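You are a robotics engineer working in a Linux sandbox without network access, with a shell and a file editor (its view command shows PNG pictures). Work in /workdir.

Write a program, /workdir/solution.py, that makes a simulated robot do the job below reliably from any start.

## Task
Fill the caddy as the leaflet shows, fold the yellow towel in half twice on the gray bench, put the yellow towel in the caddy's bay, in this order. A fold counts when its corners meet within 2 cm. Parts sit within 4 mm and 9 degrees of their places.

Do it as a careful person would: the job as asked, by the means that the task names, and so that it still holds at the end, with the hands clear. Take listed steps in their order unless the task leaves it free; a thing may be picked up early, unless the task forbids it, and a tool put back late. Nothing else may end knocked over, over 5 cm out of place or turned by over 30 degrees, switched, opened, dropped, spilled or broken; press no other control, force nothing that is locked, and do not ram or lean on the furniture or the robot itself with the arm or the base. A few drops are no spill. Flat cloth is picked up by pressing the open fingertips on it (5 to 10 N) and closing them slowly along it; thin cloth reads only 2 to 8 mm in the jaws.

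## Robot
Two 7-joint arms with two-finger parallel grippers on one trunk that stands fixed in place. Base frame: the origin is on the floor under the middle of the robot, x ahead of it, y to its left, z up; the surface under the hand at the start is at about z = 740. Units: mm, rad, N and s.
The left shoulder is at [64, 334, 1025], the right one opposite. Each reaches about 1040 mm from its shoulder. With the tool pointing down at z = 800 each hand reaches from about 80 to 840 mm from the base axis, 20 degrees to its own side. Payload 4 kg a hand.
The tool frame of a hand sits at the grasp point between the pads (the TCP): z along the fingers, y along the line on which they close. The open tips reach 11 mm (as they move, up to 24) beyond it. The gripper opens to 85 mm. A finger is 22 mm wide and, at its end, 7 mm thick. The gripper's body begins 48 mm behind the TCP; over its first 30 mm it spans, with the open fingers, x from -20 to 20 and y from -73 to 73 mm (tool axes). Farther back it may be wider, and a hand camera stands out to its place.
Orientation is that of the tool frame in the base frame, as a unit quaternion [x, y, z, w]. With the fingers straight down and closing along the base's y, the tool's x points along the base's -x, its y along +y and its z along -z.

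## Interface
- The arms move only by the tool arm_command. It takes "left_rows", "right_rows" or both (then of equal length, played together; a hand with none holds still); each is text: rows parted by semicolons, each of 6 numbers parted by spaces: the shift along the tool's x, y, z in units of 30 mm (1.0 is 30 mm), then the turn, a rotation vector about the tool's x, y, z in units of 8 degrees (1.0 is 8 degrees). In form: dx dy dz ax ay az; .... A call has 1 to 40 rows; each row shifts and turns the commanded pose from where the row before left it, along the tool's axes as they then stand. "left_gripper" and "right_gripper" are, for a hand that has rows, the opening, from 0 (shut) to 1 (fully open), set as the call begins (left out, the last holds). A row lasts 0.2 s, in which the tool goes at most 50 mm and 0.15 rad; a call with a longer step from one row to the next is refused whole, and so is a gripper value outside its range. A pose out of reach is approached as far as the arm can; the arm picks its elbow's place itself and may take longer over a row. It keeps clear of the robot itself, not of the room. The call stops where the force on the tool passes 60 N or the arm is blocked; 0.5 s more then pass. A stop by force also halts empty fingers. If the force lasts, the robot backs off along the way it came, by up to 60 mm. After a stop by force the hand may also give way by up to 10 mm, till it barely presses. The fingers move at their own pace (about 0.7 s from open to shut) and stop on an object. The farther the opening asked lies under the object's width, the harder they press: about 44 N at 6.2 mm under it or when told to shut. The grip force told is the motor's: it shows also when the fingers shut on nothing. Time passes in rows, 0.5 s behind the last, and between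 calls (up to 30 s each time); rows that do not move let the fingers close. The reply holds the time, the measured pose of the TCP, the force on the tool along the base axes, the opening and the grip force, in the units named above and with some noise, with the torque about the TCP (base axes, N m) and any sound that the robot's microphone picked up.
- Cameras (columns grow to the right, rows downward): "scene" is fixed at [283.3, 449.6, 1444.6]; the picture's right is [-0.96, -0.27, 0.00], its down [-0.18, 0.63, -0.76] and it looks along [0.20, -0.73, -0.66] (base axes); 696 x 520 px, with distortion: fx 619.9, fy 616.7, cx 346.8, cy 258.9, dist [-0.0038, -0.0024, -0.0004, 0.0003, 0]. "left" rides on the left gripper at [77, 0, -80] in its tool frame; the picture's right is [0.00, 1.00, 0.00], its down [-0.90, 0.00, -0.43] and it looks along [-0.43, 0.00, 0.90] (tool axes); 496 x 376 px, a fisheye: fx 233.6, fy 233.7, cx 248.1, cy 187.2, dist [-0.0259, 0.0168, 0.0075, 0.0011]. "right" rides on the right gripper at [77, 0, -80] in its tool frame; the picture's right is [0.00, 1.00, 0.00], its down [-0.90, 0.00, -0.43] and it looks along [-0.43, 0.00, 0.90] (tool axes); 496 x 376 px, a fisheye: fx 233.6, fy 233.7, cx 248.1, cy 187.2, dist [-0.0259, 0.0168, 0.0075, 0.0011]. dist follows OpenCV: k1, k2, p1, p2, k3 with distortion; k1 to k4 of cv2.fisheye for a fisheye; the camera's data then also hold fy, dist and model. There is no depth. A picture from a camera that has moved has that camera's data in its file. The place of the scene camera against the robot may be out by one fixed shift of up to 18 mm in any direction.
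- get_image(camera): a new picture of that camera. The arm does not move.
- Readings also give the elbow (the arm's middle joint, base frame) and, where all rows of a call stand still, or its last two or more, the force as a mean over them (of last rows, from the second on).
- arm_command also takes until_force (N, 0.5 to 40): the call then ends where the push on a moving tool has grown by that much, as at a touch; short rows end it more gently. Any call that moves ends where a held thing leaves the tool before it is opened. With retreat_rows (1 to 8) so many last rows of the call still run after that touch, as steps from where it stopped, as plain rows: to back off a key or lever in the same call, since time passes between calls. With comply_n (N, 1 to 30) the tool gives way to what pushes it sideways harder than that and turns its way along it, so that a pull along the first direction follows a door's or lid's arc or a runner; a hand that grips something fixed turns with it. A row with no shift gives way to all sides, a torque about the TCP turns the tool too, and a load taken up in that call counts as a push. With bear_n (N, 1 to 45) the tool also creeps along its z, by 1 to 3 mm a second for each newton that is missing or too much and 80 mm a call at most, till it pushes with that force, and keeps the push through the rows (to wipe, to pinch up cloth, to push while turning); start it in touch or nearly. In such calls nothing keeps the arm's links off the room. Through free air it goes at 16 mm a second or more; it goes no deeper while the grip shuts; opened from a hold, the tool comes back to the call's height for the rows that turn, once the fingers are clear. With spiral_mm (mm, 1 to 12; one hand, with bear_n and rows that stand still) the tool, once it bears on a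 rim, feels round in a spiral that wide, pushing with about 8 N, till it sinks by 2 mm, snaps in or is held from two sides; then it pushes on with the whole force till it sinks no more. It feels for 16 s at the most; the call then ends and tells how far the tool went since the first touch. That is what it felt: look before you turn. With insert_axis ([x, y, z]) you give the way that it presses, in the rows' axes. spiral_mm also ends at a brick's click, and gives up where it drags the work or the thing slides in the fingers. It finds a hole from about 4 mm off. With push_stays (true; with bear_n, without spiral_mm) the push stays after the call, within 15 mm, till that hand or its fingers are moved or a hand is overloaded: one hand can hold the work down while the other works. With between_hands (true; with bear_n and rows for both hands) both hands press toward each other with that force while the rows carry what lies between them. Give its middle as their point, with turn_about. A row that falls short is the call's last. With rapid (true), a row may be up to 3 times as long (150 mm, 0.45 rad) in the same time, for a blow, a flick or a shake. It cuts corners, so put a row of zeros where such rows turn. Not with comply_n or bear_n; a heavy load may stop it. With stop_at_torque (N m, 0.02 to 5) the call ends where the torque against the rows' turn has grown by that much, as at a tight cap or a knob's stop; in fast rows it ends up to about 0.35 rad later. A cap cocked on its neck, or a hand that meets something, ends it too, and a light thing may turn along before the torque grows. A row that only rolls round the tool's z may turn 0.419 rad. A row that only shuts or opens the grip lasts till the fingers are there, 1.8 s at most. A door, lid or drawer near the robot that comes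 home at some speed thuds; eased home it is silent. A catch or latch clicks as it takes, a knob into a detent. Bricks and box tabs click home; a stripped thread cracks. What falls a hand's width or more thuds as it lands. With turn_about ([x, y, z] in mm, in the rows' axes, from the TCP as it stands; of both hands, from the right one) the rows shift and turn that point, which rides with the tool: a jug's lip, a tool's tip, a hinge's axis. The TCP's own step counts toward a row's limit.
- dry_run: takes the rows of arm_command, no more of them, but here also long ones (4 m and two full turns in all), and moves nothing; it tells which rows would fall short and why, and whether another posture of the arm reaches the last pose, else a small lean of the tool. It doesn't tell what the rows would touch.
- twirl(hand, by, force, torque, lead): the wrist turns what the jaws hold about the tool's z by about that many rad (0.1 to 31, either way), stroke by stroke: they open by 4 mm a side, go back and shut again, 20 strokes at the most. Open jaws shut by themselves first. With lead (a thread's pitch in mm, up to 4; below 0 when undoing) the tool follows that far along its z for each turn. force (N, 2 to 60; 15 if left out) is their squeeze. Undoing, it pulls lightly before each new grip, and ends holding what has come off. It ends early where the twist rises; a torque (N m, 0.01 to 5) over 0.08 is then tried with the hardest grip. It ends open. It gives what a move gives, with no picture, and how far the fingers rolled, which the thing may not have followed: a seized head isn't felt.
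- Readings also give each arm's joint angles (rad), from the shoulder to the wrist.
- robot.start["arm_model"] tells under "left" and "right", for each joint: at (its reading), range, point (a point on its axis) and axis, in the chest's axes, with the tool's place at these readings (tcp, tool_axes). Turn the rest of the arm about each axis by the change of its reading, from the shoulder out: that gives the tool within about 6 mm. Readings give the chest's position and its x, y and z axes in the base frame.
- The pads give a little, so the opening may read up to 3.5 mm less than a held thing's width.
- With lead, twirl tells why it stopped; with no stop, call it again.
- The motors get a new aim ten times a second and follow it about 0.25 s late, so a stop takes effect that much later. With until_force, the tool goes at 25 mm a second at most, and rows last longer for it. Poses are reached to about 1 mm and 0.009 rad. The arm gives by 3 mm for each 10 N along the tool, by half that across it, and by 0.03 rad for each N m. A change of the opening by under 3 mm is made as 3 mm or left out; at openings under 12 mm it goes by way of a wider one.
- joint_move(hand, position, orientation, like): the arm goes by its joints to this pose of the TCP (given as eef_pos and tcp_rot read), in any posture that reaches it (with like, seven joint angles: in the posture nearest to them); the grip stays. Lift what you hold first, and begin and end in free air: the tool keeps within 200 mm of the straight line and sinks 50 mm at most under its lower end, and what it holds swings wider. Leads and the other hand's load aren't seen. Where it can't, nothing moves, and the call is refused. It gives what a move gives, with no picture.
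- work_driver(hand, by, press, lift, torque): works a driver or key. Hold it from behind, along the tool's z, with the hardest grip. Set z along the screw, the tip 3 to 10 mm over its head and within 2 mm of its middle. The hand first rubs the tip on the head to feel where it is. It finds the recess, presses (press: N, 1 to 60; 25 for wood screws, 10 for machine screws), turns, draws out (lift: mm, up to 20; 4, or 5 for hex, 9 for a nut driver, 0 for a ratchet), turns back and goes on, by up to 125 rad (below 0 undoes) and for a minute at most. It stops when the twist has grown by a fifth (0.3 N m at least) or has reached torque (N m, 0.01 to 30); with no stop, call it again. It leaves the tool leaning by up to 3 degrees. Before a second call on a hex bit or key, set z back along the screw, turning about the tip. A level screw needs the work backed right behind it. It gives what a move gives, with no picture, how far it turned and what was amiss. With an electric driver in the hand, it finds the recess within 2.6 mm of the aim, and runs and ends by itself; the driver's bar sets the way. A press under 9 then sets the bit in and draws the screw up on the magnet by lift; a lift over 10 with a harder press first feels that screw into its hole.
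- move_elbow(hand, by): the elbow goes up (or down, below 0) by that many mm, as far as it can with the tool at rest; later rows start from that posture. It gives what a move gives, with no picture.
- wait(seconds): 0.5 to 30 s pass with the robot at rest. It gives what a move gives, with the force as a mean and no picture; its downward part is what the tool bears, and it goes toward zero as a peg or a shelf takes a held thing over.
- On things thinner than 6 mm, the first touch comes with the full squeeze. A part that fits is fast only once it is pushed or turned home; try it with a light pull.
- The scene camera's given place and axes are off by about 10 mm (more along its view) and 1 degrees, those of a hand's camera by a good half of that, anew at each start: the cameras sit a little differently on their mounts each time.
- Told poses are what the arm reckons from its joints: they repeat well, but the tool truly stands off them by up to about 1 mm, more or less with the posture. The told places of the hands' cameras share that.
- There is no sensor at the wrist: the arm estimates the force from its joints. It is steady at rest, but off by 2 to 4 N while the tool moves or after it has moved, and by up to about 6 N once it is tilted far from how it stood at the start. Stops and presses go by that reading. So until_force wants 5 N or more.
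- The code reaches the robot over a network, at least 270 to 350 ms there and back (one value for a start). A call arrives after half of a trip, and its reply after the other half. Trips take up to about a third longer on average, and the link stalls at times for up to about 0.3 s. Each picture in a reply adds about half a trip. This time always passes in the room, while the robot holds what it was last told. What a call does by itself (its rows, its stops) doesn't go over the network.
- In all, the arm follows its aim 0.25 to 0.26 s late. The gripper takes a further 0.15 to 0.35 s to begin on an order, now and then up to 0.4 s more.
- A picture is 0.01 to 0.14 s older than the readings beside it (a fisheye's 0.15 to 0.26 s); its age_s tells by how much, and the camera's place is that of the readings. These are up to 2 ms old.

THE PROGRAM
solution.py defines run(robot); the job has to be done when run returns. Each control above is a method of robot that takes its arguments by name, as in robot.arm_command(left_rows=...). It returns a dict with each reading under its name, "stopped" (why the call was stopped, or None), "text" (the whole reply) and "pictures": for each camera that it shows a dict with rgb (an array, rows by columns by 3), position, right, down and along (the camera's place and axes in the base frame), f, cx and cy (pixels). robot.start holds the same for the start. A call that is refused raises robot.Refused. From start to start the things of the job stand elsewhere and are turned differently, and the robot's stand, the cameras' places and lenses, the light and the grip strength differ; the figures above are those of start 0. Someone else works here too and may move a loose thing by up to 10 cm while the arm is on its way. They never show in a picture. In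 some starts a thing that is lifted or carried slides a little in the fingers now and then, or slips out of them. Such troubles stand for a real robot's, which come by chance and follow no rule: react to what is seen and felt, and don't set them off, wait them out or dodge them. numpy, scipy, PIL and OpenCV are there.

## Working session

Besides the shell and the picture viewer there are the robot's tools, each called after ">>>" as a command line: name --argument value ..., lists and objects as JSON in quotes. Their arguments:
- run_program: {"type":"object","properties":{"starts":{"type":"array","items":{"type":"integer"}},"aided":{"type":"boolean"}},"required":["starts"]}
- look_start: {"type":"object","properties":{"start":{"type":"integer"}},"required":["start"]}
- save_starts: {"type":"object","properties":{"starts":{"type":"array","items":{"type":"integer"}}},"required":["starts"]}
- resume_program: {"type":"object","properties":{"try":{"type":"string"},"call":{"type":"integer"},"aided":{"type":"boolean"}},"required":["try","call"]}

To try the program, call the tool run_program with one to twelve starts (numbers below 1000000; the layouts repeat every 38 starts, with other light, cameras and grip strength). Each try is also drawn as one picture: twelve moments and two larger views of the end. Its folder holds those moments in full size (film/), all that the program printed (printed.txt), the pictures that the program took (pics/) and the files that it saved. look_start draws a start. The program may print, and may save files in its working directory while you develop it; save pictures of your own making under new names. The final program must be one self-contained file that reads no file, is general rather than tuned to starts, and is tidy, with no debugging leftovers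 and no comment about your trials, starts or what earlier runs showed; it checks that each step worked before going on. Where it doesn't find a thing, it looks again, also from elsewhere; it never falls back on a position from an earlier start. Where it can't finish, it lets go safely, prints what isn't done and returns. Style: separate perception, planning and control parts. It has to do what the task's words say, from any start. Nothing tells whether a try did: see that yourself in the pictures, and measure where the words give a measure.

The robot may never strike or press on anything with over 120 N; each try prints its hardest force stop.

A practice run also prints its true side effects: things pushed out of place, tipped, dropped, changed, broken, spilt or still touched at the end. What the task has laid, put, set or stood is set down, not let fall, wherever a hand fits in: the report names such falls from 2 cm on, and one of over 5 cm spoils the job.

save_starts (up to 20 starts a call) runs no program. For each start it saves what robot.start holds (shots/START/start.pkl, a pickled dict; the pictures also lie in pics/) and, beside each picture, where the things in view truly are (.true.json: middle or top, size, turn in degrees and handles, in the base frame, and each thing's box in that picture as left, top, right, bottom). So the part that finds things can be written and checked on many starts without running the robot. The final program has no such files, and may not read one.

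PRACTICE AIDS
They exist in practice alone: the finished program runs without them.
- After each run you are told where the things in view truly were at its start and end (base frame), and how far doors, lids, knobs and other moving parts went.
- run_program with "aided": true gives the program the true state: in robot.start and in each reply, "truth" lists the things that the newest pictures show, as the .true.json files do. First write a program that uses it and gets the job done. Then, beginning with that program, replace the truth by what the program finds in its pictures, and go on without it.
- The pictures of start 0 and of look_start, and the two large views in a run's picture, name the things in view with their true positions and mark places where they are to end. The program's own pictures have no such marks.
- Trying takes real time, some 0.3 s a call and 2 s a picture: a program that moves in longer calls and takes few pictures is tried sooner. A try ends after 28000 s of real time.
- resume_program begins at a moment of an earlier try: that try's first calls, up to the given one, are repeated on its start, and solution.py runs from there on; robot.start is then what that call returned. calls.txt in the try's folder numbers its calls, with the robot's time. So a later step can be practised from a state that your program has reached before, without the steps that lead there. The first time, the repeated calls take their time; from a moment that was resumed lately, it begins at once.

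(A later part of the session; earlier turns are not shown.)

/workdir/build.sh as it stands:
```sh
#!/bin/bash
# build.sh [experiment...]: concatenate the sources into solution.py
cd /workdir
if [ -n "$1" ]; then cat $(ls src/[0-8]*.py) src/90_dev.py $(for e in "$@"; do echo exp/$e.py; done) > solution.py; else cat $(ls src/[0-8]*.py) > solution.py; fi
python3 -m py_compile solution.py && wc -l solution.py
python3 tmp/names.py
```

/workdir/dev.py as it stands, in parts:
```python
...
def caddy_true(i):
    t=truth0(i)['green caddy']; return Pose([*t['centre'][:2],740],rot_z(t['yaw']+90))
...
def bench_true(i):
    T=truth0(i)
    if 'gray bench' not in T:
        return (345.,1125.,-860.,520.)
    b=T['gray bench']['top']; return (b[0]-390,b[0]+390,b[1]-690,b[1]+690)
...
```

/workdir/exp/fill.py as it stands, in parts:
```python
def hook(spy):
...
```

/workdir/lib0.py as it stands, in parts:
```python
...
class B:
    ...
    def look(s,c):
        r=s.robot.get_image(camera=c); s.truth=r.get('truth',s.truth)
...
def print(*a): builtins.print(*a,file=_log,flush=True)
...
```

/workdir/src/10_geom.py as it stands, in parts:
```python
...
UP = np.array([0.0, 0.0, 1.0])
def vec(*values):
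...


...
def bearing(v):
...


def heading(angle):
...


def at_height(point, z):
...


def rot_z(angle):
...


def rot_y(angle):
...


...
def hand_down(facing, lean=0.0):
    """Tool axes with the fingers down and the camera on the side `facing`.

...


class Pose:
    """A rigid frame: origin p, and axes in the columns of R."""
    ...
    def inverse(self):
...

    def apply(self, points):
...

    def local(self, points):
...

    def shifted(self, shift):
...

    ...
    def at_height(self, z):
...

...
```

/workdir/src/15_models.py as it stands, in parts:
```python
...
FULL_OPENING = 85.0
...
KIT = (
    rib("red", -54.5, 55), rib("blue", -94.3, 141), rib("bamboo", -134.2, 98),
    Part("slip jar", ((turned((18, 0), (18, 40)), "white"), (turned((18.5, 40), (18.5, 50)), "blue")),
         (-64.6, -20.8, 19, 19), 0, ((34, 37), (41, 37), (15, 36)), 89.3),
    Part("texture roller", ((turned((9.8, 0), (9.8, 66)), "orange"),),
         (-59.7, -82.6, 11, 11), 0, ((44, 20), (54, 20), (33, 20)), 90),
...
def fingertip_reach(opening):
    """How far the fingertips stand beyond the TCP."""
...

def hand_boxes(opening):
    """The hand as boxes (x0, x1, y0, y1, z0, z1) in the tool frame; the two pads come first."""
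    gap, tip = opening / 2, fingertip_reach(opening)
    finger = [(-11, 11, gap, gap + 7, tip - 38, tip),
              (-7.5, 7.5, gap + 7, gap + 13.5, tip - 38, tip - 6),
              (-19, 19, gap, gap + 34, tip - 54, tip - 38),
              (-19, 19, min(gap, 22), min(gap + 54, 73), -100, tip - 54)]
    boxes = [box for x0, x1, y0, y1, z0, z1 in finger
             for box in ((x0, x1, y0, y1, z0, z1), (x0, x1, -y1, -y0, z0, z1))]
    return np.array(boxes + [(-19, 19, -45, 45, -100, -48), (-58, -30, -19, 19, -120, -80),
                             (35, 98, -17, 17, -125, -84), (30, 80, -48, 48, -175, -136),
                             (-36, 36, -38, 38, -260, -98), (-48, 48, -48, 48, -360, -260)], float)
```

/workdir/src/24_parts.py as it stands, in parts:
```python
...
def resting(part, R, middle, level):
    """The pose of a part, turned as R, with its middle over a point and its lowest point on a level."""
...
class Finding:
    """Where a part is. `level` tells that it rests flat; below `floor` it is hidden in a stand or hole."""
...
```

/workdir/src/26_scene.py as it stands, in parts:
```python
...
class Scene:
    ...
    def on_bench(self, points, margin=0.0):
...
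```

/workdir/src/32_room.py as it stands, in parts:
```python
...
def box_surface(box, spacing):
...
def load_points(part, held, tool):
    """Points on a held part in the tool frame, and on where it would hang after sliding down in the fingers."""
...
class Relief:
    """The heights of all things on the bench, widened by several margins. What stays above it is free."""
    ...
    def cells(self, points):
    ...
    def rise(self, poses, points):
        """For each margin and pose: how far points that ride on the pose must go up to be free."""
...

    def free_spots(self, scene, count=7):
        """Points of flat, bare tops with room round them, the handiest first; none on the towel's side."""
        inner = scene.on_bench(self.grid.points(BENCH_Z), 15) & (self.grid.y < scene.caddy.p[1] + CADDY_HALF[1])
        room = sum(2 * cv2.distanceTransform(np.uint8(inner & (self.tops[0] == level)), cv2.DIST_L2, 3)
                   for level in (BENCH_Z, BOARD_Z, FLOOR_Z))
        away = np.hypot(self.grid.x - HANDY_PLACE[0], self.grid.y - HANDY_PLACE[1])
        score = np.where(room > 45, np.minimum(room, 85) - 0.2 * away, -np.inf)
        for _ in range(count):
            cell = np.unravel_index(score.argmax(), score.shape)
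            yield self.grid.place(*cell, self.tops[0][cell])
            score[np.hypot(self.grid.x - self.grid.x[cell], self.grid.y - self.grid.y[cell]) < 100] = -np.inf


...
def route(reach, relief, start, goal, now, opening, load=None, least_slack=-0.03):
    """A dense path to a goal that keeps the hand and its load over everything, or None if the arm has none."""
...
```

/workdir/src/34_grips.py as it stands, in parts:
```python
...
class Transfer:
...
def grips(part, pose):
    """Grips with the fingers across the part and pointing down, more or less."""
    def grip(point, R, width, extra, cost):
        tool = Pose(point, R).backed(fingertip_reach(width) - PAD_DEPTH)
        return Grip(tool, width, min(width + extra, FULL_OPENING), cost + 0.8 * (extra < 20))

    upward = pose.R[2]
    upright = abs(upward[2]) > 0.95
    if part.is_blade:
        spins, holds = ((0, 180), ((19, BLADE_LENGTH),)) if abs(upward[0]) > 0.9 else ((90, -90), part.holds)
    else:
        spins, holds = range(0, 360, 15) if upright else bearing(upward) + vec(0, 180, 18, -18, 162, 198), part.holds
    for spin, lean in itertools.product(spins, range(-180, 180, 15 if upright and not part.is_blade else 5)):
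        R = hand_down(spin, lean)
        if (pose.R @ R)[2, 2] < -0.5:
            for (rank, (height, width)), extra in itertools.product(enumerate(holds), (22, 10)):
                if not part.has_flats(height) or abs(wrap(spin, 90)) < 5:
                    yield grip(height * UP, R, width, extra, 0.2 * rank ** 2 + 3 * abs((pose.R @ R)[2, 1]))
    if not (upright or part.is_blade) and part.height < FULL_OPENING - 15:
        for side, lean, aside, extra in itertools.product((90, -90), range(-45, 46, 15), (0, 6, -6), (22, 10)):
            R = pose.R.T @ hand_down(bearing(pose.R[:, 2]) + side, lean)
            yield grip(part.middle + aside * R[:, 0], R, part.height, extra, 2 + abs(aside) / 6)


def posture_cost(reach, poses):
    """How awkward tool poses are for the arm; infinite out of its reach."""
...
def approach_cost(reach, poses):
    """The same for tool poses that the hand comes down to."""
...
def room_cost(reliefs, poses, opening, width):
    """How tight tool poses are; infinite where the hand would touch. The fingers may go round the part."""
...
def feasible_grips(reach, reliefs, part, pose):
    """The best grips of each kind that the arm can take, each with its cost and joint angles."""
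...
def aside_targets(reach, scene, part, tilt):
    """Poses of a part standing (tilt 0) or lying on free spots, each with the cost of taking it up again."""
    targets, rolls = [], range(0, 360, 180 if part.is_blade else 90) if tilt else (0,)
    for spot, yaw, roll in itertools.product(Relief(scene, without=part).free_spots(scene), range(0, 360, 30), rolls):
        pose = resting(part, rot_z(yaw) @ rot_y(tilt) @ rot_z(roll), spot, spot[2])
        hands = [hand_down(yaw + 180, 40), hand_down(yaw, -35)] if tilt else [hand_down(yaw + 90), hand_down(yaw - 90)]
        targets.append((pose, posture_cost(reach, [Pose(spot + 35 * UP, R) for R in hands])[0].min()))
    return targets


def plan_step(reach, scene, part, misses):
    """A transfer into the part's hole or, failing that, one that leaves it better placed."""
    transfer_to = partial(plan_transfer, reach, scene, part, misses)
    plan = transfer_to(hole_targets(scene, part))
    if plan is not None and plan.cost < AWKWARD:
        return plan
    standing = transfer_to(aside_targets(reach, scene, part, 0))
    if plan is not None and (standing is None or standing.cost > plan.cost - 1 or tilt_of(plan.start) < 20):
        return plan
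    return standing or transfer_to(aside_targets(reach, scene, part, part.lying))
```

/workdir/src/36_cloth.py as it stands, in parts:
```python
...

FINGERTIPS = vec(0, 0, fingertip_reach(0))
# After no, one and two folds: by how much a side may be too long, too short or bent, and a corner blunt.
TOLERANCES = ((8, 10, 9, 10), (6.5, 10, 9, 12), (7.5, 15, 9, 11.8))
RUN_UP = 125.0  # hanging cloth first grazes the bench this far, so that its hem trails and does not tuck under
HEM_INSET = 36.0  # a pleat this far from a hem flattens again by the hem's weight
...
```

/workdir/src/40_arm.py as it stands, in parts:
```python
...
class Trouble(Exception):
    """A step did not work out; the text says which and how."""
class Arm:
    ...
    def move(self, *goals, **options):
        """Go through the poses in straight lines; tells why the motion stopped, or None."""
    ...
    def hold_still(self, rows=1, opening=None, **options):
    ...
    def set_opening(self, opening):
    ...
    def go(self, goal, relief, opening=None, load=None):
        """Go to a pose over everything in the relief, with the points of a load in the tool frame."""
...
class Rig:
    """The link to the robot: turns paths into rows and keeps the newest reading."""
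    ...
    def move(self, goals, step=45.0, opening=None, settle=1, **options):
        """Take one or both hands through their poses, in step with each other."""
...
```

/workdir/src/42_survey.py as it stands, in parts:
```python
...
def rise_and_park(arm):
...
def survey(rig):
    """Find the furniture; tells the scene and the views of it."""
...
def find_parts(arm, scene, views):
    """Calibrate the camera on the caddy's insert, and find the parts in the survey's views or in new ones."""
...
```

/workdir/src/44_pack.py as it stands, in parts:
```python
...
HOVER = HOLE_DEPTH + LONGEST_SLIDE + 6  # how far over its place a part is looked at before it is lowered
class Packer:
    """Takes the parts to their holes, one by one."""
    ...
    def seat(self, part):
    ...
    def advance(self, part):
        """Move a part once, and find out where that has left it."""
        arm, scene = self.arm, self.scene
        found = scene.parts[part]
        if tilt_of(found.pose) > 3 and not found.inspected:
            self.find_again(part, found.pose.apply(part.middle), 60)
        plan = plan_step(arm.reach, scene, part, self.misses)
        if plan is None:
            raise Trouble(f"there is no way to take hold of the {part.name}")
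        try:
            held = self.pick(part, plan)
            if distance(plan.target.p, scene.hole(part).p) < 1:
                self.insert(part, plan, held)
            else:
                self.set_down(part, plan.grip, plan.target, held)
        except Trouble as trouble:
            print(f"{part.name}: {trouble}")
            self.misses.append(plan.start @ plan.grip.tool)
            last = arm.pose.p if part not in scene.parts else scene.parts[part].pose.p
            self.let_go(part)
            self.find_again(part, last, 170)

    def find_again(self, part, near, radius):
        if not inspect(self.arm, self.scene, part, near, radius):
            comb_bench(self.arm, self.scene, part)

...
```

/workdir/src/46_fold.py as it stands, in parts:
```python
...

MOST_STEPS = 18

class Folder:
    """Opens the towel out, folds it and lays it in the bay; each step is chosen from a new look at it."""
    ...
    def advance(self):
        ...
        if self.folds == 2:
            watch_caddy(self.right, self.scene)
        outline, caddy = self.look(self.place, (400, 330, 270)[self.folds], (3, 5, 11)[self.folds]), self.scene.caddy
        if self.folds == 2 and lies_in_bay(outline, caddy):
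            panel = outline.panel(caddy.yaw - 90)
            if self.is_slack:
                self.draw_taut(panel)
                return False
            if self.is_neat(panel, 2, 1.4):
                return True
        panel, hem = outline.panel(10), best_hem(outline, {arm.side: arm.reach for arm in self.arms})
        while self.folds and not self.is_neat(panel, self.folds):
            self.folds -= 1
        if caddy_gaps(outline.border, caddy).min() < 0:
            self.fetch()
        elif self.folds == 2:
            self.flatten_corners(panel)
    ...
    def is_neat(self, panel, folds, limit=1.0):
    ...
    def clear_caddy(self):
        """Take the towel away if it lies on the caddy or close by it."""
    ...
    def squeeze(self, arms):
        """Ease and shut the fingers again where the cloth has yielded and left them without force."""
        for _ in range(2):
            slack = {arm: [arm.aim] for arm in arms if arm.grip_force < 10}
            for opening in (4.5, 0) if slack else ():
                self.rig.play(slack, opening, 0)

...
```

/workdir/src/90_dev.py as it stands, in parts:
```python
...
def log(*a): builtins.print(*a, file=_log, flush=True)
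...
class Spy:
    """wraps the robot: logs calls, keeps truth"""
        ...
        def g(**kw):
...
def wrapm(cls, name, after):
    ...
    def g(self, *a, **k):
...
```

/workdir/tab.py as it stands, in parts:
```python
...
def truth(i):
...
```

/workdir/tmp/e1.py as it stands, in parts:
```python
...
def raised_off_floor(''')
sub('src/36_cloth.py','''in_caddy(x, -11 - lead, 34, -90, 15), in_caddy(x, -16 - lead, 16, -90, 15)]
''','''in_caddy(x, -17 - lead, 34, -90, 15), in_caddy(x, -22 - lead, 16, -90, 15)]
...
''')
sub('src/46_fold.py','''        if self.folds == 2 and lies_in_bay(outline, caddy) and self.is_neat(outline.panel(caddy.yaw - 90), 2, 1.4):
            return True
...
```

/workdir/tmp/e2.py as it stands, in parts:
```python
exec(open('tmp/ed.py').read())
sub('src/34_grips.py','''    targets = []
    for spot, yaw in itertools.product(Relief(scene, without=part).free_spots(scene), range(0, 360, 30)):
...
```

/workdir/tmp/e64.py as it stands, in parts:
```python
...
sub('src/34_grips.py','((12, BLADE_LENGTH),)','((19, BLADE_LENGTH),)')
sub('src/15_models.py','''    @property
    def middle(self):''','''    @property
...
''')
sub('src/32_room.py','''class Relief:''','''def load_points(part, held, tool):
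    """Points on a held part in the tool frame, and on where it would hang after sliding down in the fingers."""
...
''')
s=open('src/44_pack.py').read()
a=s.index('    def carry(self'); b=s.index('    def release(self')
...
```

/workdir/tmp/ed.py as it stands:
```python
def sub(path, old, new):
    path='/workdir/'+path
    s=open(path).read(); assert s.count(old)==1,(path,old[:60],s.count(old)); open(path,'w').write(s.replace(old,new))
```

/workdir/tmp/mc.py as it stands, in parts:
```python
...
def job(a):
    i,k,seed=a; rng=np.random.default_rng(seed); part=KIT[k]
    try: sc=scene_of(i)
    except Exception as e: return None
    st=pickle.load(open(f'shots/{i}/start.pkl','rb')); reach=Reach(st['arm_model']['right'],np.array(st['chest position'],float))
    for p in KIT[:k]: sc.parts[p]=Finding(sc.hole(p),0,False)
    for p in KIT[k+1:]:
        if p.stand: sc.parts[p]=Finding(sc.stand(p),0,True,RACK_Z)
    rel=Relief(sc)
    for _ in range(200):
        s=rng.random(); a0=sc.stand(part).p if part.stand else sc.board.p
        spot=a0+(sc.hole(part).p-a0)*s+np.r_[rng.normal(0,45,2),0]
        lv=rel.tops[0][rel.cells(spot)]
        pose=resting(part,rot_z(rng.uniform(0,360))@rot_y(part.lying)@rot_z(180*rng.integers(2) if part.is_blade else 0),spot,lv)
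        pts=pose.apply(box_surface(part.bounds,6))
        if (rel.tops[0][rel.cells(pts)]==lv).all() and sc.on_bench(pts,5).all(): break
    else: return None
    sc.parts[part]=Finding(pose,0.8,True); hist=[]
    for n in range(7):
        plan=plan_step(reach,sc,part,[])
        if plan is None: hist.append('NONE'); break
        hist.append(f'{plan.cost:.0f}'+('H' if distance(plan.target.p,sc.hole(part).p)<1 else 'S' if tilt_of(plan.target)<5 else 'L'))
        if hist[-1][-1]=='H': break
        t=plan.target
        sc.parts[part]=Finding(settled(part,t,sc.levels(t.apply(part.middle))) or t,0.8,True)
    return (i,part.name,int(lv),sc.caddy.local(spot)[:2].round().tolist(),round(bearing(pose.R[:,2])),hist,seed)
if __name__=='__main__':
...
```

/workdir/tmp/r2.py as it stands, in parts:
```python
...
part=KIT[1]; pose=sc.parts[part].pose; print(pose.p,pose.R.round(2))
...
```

```bash
cd /workdir && cat > tmp/e3.py <<'E'
exec(open('tmp/ed.py').read())
sub('src/34_grips.py','''    if not (upright or part.is_blade) and part.height < FULL_OPENING - 15:
''','''    if not upright and part.height < FULL_OPENING - 15:
''')
sub('src/34_grips.py','''    return standing or transfer_to(aside_targets(reach, scene, part, part.lying))
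''','''    return standing or transfer_to(aside_targets(reach, scene, part, part.lying))


def plan_drag(reach, scene, part):
    """Tool poses between which shut fingers that bear on a part draw it to where there is more room, or None."""
    relief, pose = Relief(scene, without=part), scene.parts[part].pose
    middle, surface = pose.apply(part.middle), box_surface(part.bounds, 8)
    top = at_height(middle, float(Relief(scene).tops[0][relief.cells(middle)]))
    best, least = None, np.inf
    for direction, length in itertools.product(range(0, 360, 20), (25, 50)):
        shift = length * heading(direction)
        climb = relief.rise([pose.shifted(share * shift) for share in np.linspace(0, 1, 6)], surface)[0]
        if climb.max() > max(climb[0], 0) + 1 or not scene.on_bench(middle + shift, 45):
            continue
        crowding = relief.crowding(middle + shift, part.height / 2 + 45)
        for facing in range(direction, direction + 360, 90):
            R = hand_down(facing)
            way = [Pose(point - R @ FINGERTIPS, R) for point in (top, top + shift)]
            cost = 60 * crowding + (posture_cost(reach, way)[0] + room_cost((relief, relief), way, 0, 0)).max()
            if cost < least:
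                best, least = way, cost
    return best
''')
sub('src/32_room.py','''    def free_spots(''','''    def crowding(self, point, radius):
        """The share of the ground round a point that rises above it."""
        near = np.hypot(self.grid.x - point[0], self.grid.y - point[1]) < radius
        return np.mean(self.tops[0][near] > point[2])

    def free_spots(''')
sub('src/36_cloth.py','''FINGERTIPS = vec(0, 0, fingertip_reach(0))
''','')
sub('src/15_models.py','''def hand_boxes(''','''FINGERTIPS = vec(0, 0, fingertip_reach(0))


def hand_boxes(''')
sub('src/44_pack.py','''            raise Trouble(f"there is no way to take hold of the {part.name}")
        try:
''','''            return self.drag(part)
        try:
''')
sub('src/44_pack.py','''    def find_again(''','''    def drag(self, part):
        """Bear on a part that leaves the fingers no room, and draw it out into the open."""
        arm, way = self.arm, plan_drag(self.arm.reach, self.scene, part)
        if way is None:
            raise Trouble(f"there is no way to take hold of the {part.name}")
        arm.go(way[0].shifted(25 * UP), Relief(self.scene), 0)
        arm.move(way[0].shifted(-8 * UP), until_force=6)
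        arm.hold_still(4, bear_n=6)
        arm.shift(way[1].p - way[0].p, step=4, bear_n=6)
        arm.shift(60 * UP, step=20)
        self.find_again(part, way[1].p, 100)

    def find_again(''')
sub('tmp/mc.py','''        if plan is None: hist.append('NONE'); break
''','''        if plan is None:
            way=plan_drag(reach,sc,part)
            if way is None: hist.append('NONE'); break
            d=way[1].p-way[0].p; hist.append(f'D{sc.caddy.R.T@d}'); t=sc.parts[part].pose.shifted(d); t=resting(part,t.R,t.apply(part.middle),rel.tops[0][rel.cells(t.apply(part.middle))])
            sc.parts[part]=Finding(t,0.8,True); continue
''')
sub('src/46_fold.py','MOST_STEPS = 18','MOST_STEPS = 40')
sub('src/46_fold.py','self.is_neat(panel, 2, 1.4)','self.is_neat(panel, 2, 1.25)')
sub('src/46_fold.py','''if arm.grip_force < 10}''','''if arm.grip_force < (10, 6, 10)[self.folds]}''')
E
python3 tmp/e3.py; export OMP_NUM_THREADS=1 OPENBLAS_NUM_THREADS=1 && time timeout 300 python3 tmp/mc.py 96 "[0,1,2,0,1,2,3,4,5,6,7,7]"; cat exp/_fh.py exp/fill.py
```

```text
(5, 'bamboo rib', 760, [-100.0, -43.0], 21, ['9L', '5L', '5L', '5L', '5L', '5L', '5L'], 5)
(33, 'slip brush', 740, [-172.0, -89.0], -84, ['NONE'], 10)
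Counter({(' rib', True, 2): 31, (' rib', True, 3): 16, ('tamp', True, 2): 12, ('ller', True, 1): 7, ('rush', True, 2): 7, ('rush', True, 1): 7, (' jar', True, 1): 5, ('tamp', True, 3): 4, (' jar', True, 2): 3, (' rib', False, 7): 1, ('rush', False, 1): 1, ('rush', True, 3): 1, ('ller', True, 3): 1})
def hook(spy):
    def err(part, pose):
        t = spy.truth.get(part.name)
        return f"err{pose.apply(part.middle) - t['centre']} tilt {tilt_of(pose):.1f}/{t['tilt']}" + (f" yaw {wrap(pose.yaw - t['yaw'] - 90, 90):.1f}" if part.turns else '') if t else ''
    def found(tag):
        def after(sc, r, part, *a, **k):
            f = sc.parts.get(part); log('>', tag, part.name, r, f and f'{f.likeness:.2f} ' + err(part, f.pose))
        return after
    for n in ('confirm', 'confirm_in_hole', 'seek'): wrapm(Scene, n, found(n))
    wrapm(Scene, 'finding_in_hole', lambda sc, r, part, v: log('> inhole', part.name, f'{r.likeness:.2f}', err(part, r.pose)))
    wrapm(Scene, 'held_pose', lambda sc, r, part, view, exp: log('> held', 'slid' if distance(r.p, exp.p) > 0.01 else 'same', r.p - exp.p, f'L{likeness(sc.sights(part, [view], view.tool.p), view.tool @ r):.2f}', err(part, view.tool @ r)))
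    def cad(sc, r, *a):
        t = spy.truth['green caddy']; log('> caddy', r, np.round(sc.caddy.p[:2], 2).tolist(), f'{sc.caddy.yaw:.2f}', t['centre'], t['yaw'] + 90)
    wrapm(Scene, 'confirm_caddy', cad)
    f = Packer.feel_into_hole
    def lower(self, part, place):
        r = f(self, part, place); log('> lowered', r, self.arm.pose.p - place.p); return r
    Packer.feel_into_hole = lower
    g = Packer.pick
    def pick(self, part, plan):
        fl = lambda P: f"{wrap(bearing(P.R[:,1])+90):.0f}/{np.degrees(np.arcsin(P.R[2,0])):.0f}"
        log('>> PLAN', part.name, f'{plan.cost:.1f}', (plan.start @ plan.grip.tool).p, fl(plan.start @ plan.grip.tool), '->', (plan.target @ plan.grip.tool).p, fl(plan.target @ plan.grip.tool), plan.grip.opening)
        return g(self, part, plan)
    Packer.pick = pick
def hook(spy):
    def err(part, pose):
        t = spy.truth.get(part.name)
        return f"err{pose.apply(part.middle) - t['centre']} tilt {tilt_of(pose):.1f}/{t['tilt']}" + (f" yaw {wrap(pose.yaw - t['yaw'] - 90, 90):.1f}" if part.turns else '') if t else ''
    def found(tag):
        def after(sc, r, part, *a, **k):
            f = sc.parts.get(part); log('>', tag, part.name, r, f and f'{f.likeness:.2f} ' + err(part, f.pose))
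        return after
    for n in ('confirm', 'confirm_in_hole', 'seek'): wrapm(Scene, n, found(n))
    wrapm(Scene, 'held_pose', lambda sc, r, part, view, exp: log('> held', 'slid' if distance(r.p, exp.p) > 0.01 else 'same', r.p - exp.p, f'L{likeness(sc.sights(part, [view], view.tool.p), view.tool @ r):.2f}', err(part, view.tool @ r)))
    def cad(sc, r, *a):
        t = spy.truth['green caddy']; log('> caddy', r, np.round(sc.caddy.p[:2], 2).tolist(), f'{sc.caddy.yaw:.2f}', t['centre'], t['yaw'] + 90)
    wrapm(Scene, 'confirm_caddy', cad)
    f = Packer.feel_into_hole
    def lower(self, part, place):
        r = f(self, part, place); log('> lowered', r, self.arm.pose.p - place.p); return r
    Packer.feel_into_hole = lower
    g = Packer.pick
    def pick(self, part, plan):
        fl = lambda P: f"{wrap(bearing(P.R[:,1])+90):.0f}/{np.degrees(np.arcsin(P.R[2,0])):.0f}"
        log('>> PLAN', part.name, f'{plan.cost:.1f}', (plan.start @ plan.grip.tool).p, fl(plan.start @ plan.grip.tool), '->', (plan.target @ plan.grip.tool).p, fl(plan.target @ plan.grip.tool), plan.grip.opening)
        return g(self, part, plan)
    Packer.pick = pick
def print(*a): log('!!', *a); builtins.print(*a)
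def run(robot):
    spy = Spy(robot); rig = Rig(spy); hook(spy)
    try:
        scene = survey(rig); log('> mount', rig.right.mount.round(2).tolist())
        Packer(rig.right, scene).fill()
    except Trouble as t: print('FAILED', t)
    rise_and_park(rig.right)
real	1m18.944s
user	2m26.489s
sys	0m6.436s
```

```bash
cd /workdir && sed -i 's/not scene.on_bench(middle + shift, 45)/not scene.on_bench(middle + shift, 20)/' src/34_grips.py && cat > tmp/mc2.py <<'E'
exec(open('tmp/mc.py').read().split("if __name__")[0])
ps=plan_step
def plan_step(reach,sc,part,m):
    p=ps(reach,sc,part,m); pose=sc.parts[part].pose
    rel=Relief(sc,without=part),Relief(sc); G=feasible_grips(reach,rel,part,pose)
    print(pose.apply(part.middle),round(bearing(pose.R[:,2])),pose.R[2,0].round(1),len(G),sorted({round(np.degrees(np.arcsin(g.tool.R[2,2]))) for c,g,q in G if g.width>70}), p and (round(p.cost,1),p.grip.width,p.target.apply(part.middle),round(bearing(p.target.R[:,2]))))
    return p
print(job((5,2,5))); print(job((33,7,10)))
E
python3 tmp/mc2.py
```

```text
[ 361.7 -331.   763.5] 21 1.0 41 [] (np.float64(8.7), 54.5, array([ 446., -442.,  743.]), 0)
[ 446. -442.  743.] 0 1.0 64 [-15, -10, -5, 0, 5, 10] (np.float64(5.2), 54.5, array([ 446., -442.,  743.]), 0)
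[ 446. -442.  743.] 0 1.0 64 [-15, -10, -5, 0, 5, 10] (np.float64(5.2), 54.5, array([ 446., -442.,  743.]), 0)
[ 446. -442.  743.] 0 1.0 64 [-15, -10, -5, 0, 5, 10] (np.float64(5.2), 54.5, array([ 446., -442.,  743.]), 0)
[ 446. -442.  743.] 0 1.0 64 [-15, -10, -5, 0, 5, 10] (np.float64(5.2), 54.5, array([ 446., -442.,  743.]), 0)
[ 446. -442.  743.] 0 1.0 64 [-15, -10, -5, 0, 5, 10] (np.float64(5.2), 54.5, array([ 446., -442.,  743.]), 0)
[ 446. -442.  743.] 0 1.0 64 [-15, -10, -5, 0, 5, 10] (np.float64(5.2), 54.5, array([ 446., -442.,  743.]), 0)
(5, 'bamboo rib', 760, [-100.0, -43.0], 21, ['9L', '5L', '5L', '5L', '5L', '5L', '5L'], 5)
[ 271.2 -370.9  745.6] -84 -1.0 0 [] None
(33, 'slip brush', 740, [-172.0, -89.0], -84, ['NONE'], 10)
```

```bash
cd /workdir && cat > tmp/e4.py <<'E'
exec(open('tmp/ed.py').read())
sub('src/34_grips.py','''    targets, rolls = [], range(0, 360, 180 if part.is_blade else 90) if tilt else (0,)
    for spot, yaw, roll in itertools.product(Relief(scene, without=part).free_spots(scene), range(0, 360, 30), rolls):
        pose = resting(part, rot_z(yaw) @ rot_y(tilt) @ rot_z(roll), spot, spot[2])
        hands = [hand_down(yaw + 180, 40), hand_down(yaw, -35)] if tilt else [hand_down(yaw + 90), hand_down(yaw - 90)]
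        targets.append((pose, posture_cost(reach, [Pose(spot + 35 * UP, R) for R in hands])[0].min()))
    return targets
''','''    relief, targets = Relief(scene, without=part), []
    rolls = range(0, 360, 180 if part.is_blade else 90) if tilt else (0,)
    for spot, yaw in itertools.product(relief.free_spots(scene), range(0, 360, 30)):
        if tilt:
            hands = [Pose(spot + 18 * UP, R) for R in (hand_down(yaw + 180, 40), hand_down(yaw, -35))]
            costs = approach_cost(reach, hands)[0] + room_cost((relief, relief), hands, FULL_OPENING, FULL_OPENING)
        else:
            costs = posture_cost(reach, [Pose(spot + 35 * UP, hand_down(yaw + side)) for side in (90, -90)])[0]
        targets += [(resting(part, rot_z(yaw) @ rot_y(tilt) @ rot_z(roll), spot, spot[2]), costs.min())
                    for roll in rolls]
    return targets
''')
E
python3 tmp/e4.py; python3 tmp/mc2.py; python3 -c "
exec(open('dev.py').read()); print(bench_true(33),caddy_true(33).p)"; python3 tmp/r2.py | tail -6
```

```text
[ 361.7 -331.   763.5] 21 1.0 41 [] (np.float64(8.8), 54.5, array([ 402., -580.,  752.]), -30)
[ 402. -580.  752.] -30 1.0 80 [-35, -30, -25, -20, -15, -10, -5, 0, 5, 10] (np.float64(7.6), 80.0, array([ 646. , -444. ,  767.2]), 0)
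[ 646.  -444.   767.2] 0 0.0 42 [] (np.float64(3.4), 6, array([ 315.1, -243. ,  773.2]), 0)
(5, 'bamboo rib', 760, [-100.0, -43.0], 21, ['9L', '8S', '3H'], 5)
[ 271.2 -370.9  745.6] -84 -1.0 0 [] None
(33, 'slip brush', 740, [-172.0, -89.0], -84, ['NONE'], 10)
(245.0, 1025.0, -960.0, 420.0) [ 446. -288.  740.]
hole None
stand None
lie (np.float64(4.5243667365931675), array([ 516.4, -639.6,  743. ]), array([[-0. ,  0.5,  0.9],
       [ 0. , -0.9,  0.5],
       [ 1. ,  0. ,  0. ]]))
[ 466.5 -142.1  740. ] -5.783848719369012 [ 409.1 -464.2  740. ] 3.3304876554238447 [array([ 540., -626.,  740.]), array([ 666., -500.,  740.]), array([ 636., -598.,  740.]), array([ 470., -698.,  740.]), array([ 612., -696.,  740.]), array([ 734., -574.,  740.]), array([ 764., -478.,  740.])]
```

```bash
cd /workdir && cat > tmp/mc3.py <<'E'
exec(open('tmp/mc.py').read().split("if __name__")[0])
pd=plan_drag
def plan_drag(reach,sc,part):
    relief, pose = Relief(sc, without=part), sc.parts[part].pose
    middle, surface = pose.apply(part.middle), box_surface(part.bounds, 8)
    top = at_height(middle, float(Relief(sc).tops[0][relief.cells(middle)])); print(top,sc.board.p)
    for d in (80,100,260,280):
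        shift=25*heading(d); print(d,relief.rise([pose.shifted(share * shift) for share in np.linspace(0, 1, 6)], surface)[0])
    for f in range(0,360,90):
        R=hand_down(f); way=[Pose(top-R@FINGERTIPS,R)]; print(f,posture_cost(reach,way)[0],room_cost((relief,relief),way,0,0))
    return pd(reach,sc,part)
print(job((33,7,10)))
E
python3 tmp/mc3.py
```

```text
[ 271.2 -370.9  750.9] [ 433. -555.  740.]
80 [ 1.  1.  1.  1.  1. 30.]
100 [1. 1. 1. 1. 1. 1.]
260 [1.  1.  1.  1.  8.8 8.8]
280 [1.  1.  1.  1.  8.8 8.8]
0 [inf] [5.]
90 [inf] [inf]
180 [inf] [5.]
270 [inf] [inf]
(33, 'slip brush', 740, [-172.0, -89.0], -84, ['NONE'], 10)
```

```bash
cd /workdir && cat > tmp/e5.py <<'E'
exec(open('tmp/ed.py').read())
sub('src/34_grips.py','''        for facing in range(direction, direction + 360, 90):
            R = hand_down(facing)
''','''        for facing, lean in itertools.product(range(direction, direction + 360, 90), (0, 20, -20)):
            R = hand_down(facing, lean)
''')
E
python3 tmp/e5.py; python3 tmp/mc2.py | tail -5; cat > exp/lab9.py <<'E'
def print(*a): log('!!', *a); builtins.print(*a)
LIMIT = 640
def run(robot):
    spy = Spy(robot); rig = Rig(spy); hook(spy); rng = np.random.default_rng(START); dropped = set()
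    carry = Packer.carry
    def bad_carry(self, part, target, held):
        if part in dropped: return carry(self, part, target, held)
        dropped.add(part); arm = self.arm; above = (target @ held.inverse()).shifted(HOVER * UP)
        path = route(arm.reach, Relief(self.scene), arm.aim, above, arm.joints, arm.width, load_points(part, held, above))
        if not path: return carry(self, part, target, held)
        k = max(1, int(len(path) * rng.uniform(0.35, 1.0))); arm.run(path[:k]); arm.set_opening(arm.width + 8); arm.hold_still(3, 0)
        arm.look(); t = spy.truth[part.name]
        log('!! DROP', part.name, f'{k}/{len(path)} t{spy.last["time"]}', 'caddy', self.scene.caddy.local(np.array(t['centre'], float)), 'board', self.scene.board.local(np.array(t['centre'], float)), 'tilt', t['tilt'])
        raise Trouble('dropped on purpose')
    Packer.carry = bad_carry
    wrapm(Packer, 'drag', lambda self, r, part: log('!! DRAGGED', part.name, self.scene.caddy.local(np.array(spy.truth[part.name]['centre'], float)), spy.truth[part.name]['tilt']))
    adv = Packer.advance
    class Enough(Exception): pass
    def advance(self, part):
        if spy.last['time'] > LIMIT: raise Enough()
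        adv(self, part)
    Packer.advance = advance
    try:
        scene, views = survey(rig); folder = Folder(rig, scene); folder.clear_caddy(); find_parts(rig.right, scene, views)
        packer = Packer(rig.right, scene)
        order = [[0, 1, 2, 7, 3, 5], [3, 4, 5, 6, 7, 0, 1], [0, 1, 7, 2, 6, 4], [2, 7, 1, 0, 4, 3]][START % 4]
        for k in order:
            try: packer.seat(KIT[k]); log('!! SEATED', KIT[k].name, spy.last['time'])
            except Trouble as t: print('FAILED', t)
    except Enough: print('enough')
    except Trouble as t: print('FAILED', t)
    rise_and_park(rig.right)
E
./build.sh _fh lab9
```

```text
[ 402. -580.  752.] -30 1.0 80 [-35, -30, -25, -20, -15, -10, -5, 0, 5, 10] (np.float64(7.6), 80.0, array([ 646. , -444. ,  767.2]), 0)
[ 646.  -444.   767.2] 0 0.0 42 [] (np.float64(3.4), 6, array([ 315.1, -243. ,  773.2]), 0)
(5, 'bamboo rib', 760, [-100.0, -43.0], 21, ['9L', '8S', '3H'], 5)
[ 271.2 -370.9  745.6] -84 -1.0 0 [] None
(33, 'slip brush', 740, [-172.0, -89.0], -84, ['NONE'], 10)
3033 solution.py
TWICE run
```

>>> run_program --starts '[200,205,210,219]' --aided true

```text
start 200: the program ran to its end; ended at 664 s after 299 calls; force stops 0; side effects: none; picture: runs/066_start200/film.png
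truly, at the start (base frame, mm): green caddy middle [598.0, -179.0, 755.0], turned -90.0 degrees; bamboo rib middle [707.0, -460.0, 776.0], turned -87.0 degrees; blue rib middle [750.0, -458.0, 776.0], turned -87.0 degrees; red rib middle [664.0, -462.0, 776.0], turned -87.0 degrees; slip jar middle [664.0, -537.0, 774.0], turned 100.0 degrees; texture roller middle [820.0, -611.0, 773.0], turned 91.0 degrees; round stamp middle [452.0, -606.0, 766.0], turned -83.0 degrees; square stamp middle [543.0, -453.0, 775.0], turned -13.0 degrees; slip brush middle [472.0, -431.0, 819.0], turned -87.0 degrees; yellow towel middle [616.0, -7.0, 759.0], its own corners [[577.0, -4.0, 741.0], [530.0, 60.0, 760.0], [678.0, -10.0, 741.0], [668.0, -92.0, 790.0]], 22% lying open; gray bench top [785.0, -170.0, 740.0], turned -90.0 degrees; caddy's bay top [653.0, -178.0, 746.0], turned -90.0 degrees; drying board middle [609.0, -465.0, 754.0], turned -87.0 degrees
truly, at the end (base frame, mm): green caddy middle [598.0, -179.0, 755.0], turned -90.0 degrees; bamboo rib middle [464.0, -129.0, 773.0], turned -90.0 degrees; blue rib middle [504.0, -128.0, 773.0], turned -90.0 degrees; red rib middle [544.0, -128.0, 773.0], turned -90.0 degrees; slip jar middle [534.0, -200.0, 771.0], turned 140.0 degrees; texture roller middle [820.0, -611.0, 773.0], turned 91.0 degrees; round stamp middle [524.0, -641.0, 761.0], turned -43.0 degrees; square stamp middle [537.0, -606.0, 775.0], turned 12.0 degrees; slip brush middle [463.0, -644.0, 819.0], turned -41.0 degrees; yellow towel middle [629.0, 79.0, 752.0], its own corners [[688.0, 143.0, 741.0], [740.0, 41.0, 775.0], [569.0, 147.0, 744.0], [489.0, 121.0, 741.0]], 33% lying open; gray bench top [785.0, -170.0, 740.0], turned -90.0 degrees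; caddy's bay top [653.0, -178.0, 746.0], turned -90.0 degrees; drying board middle [601.0, -592.0, 754.0], turned -54.0 degrees
red rib: dropped on purpose
blue rib: dropped on purpose
bamboo rib: dropped on purpose
slip brush: it is not where it was
FAILED the slip brush was not found
slip jar: dropped on purpose
round stamp: it is not where it was
round stamp: dropped on purpose
round stamp: it is not as it was set down
round stamp: it is not as it was set down
enough

start 205: the program ran to its end; ended at 511 s after 237 calls; force stops 0; side effects: none; picture: runs/066_start205/film.png
truly, at the start (base frame, mm): green caddy middle [515.0, -375.0, 755.0], turned -90.0 degrees; bamboo rib middle [593.0, -580.0, 776.0], turned -90.0 degrees; blue rib middle [636.0, -580.0, 776.0], turned -90.0 degrees; red rib middle [550.0, -580.0, 776.0], turned -90.0 degrees; slip jar middle [717.0, -674.0, 765.0], turned -124.0 degrees; texture roller middle [434.0, -741.0, 773.0], turned 40.0 degrees; round stamp middle [382.0, -703.0, 766.0], turned 124.0 degrees; square stamp middle [422.0, -594.0, 775.0], turned -155.0 degrees; slip brush middle [360.0, -540.0, 819.0], turned -90.0 degrees; yellow towel middle [511.0, -98.0, 760.0], its own corners [[464.0, -92.0, 741.0], [461.0, -9.0, 765.0], [579.0, -89.0, 741.0], [511.0, -201.0, 742.0]], 26% lying open; gray bench top [685.0, -270.0, 740.0], turned -90.0 degrees; caddy's bay top [570.0, -375.0, 746.0], turned -90.0 degrees; drying board middle [495.0, -580.0, 754.0], turned -90.0 degrees; throwing kit leaflet middle [836.0, -298.0, 873.0], turned -89.0 degrees
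truly, at the end (base frame, mm): green caddy middle [515.0, -375.0, 755.0], turned -90.0 degrees; bamboo rib middle [593.0, -580.0, 776.0], turned -90.0 degrees; blue rib middle [420.0, -325.0, 773.0], turned -90.0 degrees; red rib middle [547.0, -535.0, 764.0], turned -73.0 degrees; slip jar middle [450.0, -397.0, 771.0], turned -45.0 degrees; texture roller middle [455.0, -458.0, 779.0], turned 78.0 degrees; round stamp middle [386.0, -392.0, 772.0], turned 135.0 degrees; square stamp middle [386.0, -455.0, 772.0], turned -90.0 degrees; slip brush middle [460.0, -565.0, 755.0], turned -94.0 degrees; yellow towel middle [511.0, -98.0, 760.0], its own corners [[464.0, -92.0, 741.0], [461.0, -9.0, 765.0], [579.0, -89.0, 741.0], [511.0, -201.0, 742.0]], 26% lying open; gray bench top [685.0, -270.0, 740.0], turned -90.0 degrees; caddy's bay top [570.0, -375.0, 746.0], turned -90.0 degrees; drying board middle [495.0, -580.0, 754.0], turned -90.0 degrees
slip jar: dropped on purpose
texture roller: dropped on purpose
round stamp: dropped on purpose
square stamp: dropped on purpose
slip brush: dropped on purpose
FAILED the slip brush was not found
red rib: dropped on purpose
FAILED there is no way to take hold of the red rib
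blue rib: dropped on purpose

start 210: the program ran to its end; ended at 668 s after 257 calls; force stops 0; side effects: none; picture: runs/066_start210/film.png
truly, at the start (base frame, mm): green caddy middle [454.0, -316.0, 755.0], turned -78.0 degrees; bamboo rib middle [493.0, -580.0, 776.0], turned -90.0 degrees; blue rib middle [536.0, -580.0, 776.0], turned -90.0 degrees; red rib middle [450.0, -580.0, 776.0], turned -90.0 degrees; slip jar middle [343.0, -708.0, 765.0], turned -147.0 degrees; texture roller middle [453.0, -701.0, 750.0], turned 0.0 degrees; round stamp middle [603.0, -609.0, 766.0], turned 127.0 degrees; square stamp middle [457.0, -757.0, 766.0], turned 46.0 degrees; slip brush middle [260.0, -540.0, 819.0], turned -90.0 degrees; yellow towel middle [486.0, -85.0, 759.0], its own corners [[446.0, -88.0, 741.0], [412.0, -11.0, 768.0], [545.0, -76.0, 741.0], [538.0, -183.0, 741.0]], 22% lying open; gray bench top [585.0, -270.0, 740.0], turned -90.0 degrees; caddy's bay top [507.0, -304.0, 746.0], turned -78.0 degrees; drying board middle [395.0, -580.0, 754.0], turned -90.0 degrees
truly, at the end (base frame, mm): green caddy middle [454.0, -316.0, 755.0], turned -78.0 degrees; bamboo rib middle [407.0, -364.0, 765.0], turned -84.0 degrees; blue rib middle [350.0, -286.0, 773.0], turned -78.0 degrees; red rib middle [389.0, -278.0, 773.0], turned -78.0 degrees; slip jar middle [341.0, -713.0, 765.0], turned -146.0 degrees; texture roller middle [333.0, -684.0, 750.0], turned 112.0 degrees; round stamp middle [603.0, -609.0, 766.0], turned 127.0 degrees; square stamp middle [345.0, -421.0, 772.0], turned 102.0 degrees; slip brush middle [260.0, -540.0, 819.0], turned -90.0 degrees; yellow towel middle [486.0, -85.0, 759.0], its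 own corners [[446.0, -88.0, 741.0], [412.0, -11.0, 768.0], [545.0, -76.0, 741.0], [538.0, -183.0, 741.0]], 22% lying open; gray bench top [585.0, -270.0, 740.0], turned -90.0 degrees; caddy's bay top [507.0, -304.0, 746.0], turned -78.0 degrees; drying board middle [395.0, -580.0, 754.0], turned -90.0 degrees
red rib: dropped on purpose
blue rib: dropped on purpose
slip brush: it is not where it was
FAILED the slip brush was not found
bamboo rib: dropped on purpose
bamboo rib: the jaws did not close on it
FAILED the bamboo rib was not found
square stamp: dropped on purpose
texture roller: dropped on purpose
enough

start 219: the program ran to its end; ended at 406 s after 184 calls; force stops 0; side effects: none; picture: runs/066_start219/film.png
truly, at the start (base frame, mm): green caddy middle [567.0, -318.0, 755.0], turned -116.0 degrees; bamboo rib middle [645.0, -627.0, 776.0], turned -90.0 degrees; blue rib middle [688.0, -627.0, 776.0], turned -90.0 degrees; red rib middle [602.0, -628.0, 776.0], turned -90.0 degrees; slip jar middle [687.0, -754.0, 765.0], turned 57.0 degrees; texture roller middle [440.0, -809.0, 773.0], turned -88.0 degrees; round stamp middle [481.0, -757.0, 766.0], turned -131.0 degrees; square stamp middle [556.0, -750.0, 766.0], turned 15.0 degrees; slip brush middle [412.0, -589.0, 819.0], turned -90.0 degrees; yellow towel middle [582.0, -113.0, 758.0], its own corners [[531.0, -104.0, 741.0], [510.0, -28.0, 764.0], [614.0, -115.0, 741.0], [567.0, -177.0, 742.0]], 24% lying open; gray bench top [735.0, -320.0, 740.0], turned -90.0 degrees; caddy's bay top [617.0, -342.0, 746.0], turned -116.0 degrees; drying board middle [547.0, -628.0, 754.0], turned -90.0 degrees
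truly, at the end (base frame, mm): green caddy middle [567.0, -318.0, 755.0], turned -116.0 degrees; bamboo rib middle [469.0, -213.0, 773.0], turned -116.0 degrees; blue rib middle [504.0, -232.0, 773.0], turned -115.0 degrees; red rib middle [540.0, -249.0, 773.0], turned -115.0 degrees; slip jar middle [500.0, -308.0, 771.0], turned -19.0 degrees; texture roller middle [478.0, -366.0, 779.0], turned 25.0 degrees; round stamp middle [481.0, -757.0, 766.0], turned -131.0 degrees; square stamp middle [556.0, -750.0, 766.0], turned 15.0 degrees; slip brush middle [458.0, -324.0, 816.0], turned -62.0 degrees; yellow towel middle [584.0, -11.0, 754.0], its own corners [[655.0, 8.0, 750.0], [732.0, -53.0, 752.0], [605.0, 58.0, 741.0], [441.0, 9.0, 743.0]], 32% lying open; gray bench top [735.0, -320.0, 740.0], turned -90.0 degrees; caddy's bay top [617.0, -342.0, 746.0], turned -116.0 degrees; drying board middle [547.0, -628.0, 754.0], turned -90.0 degrees
bamboo rib: dropped on purpose
slip brush: dropped on purpose
blue rib: dropped on purpose
red rib: dropped on purpose
texture roller: dropped on purpose
slip jar: dropped on purpose
```

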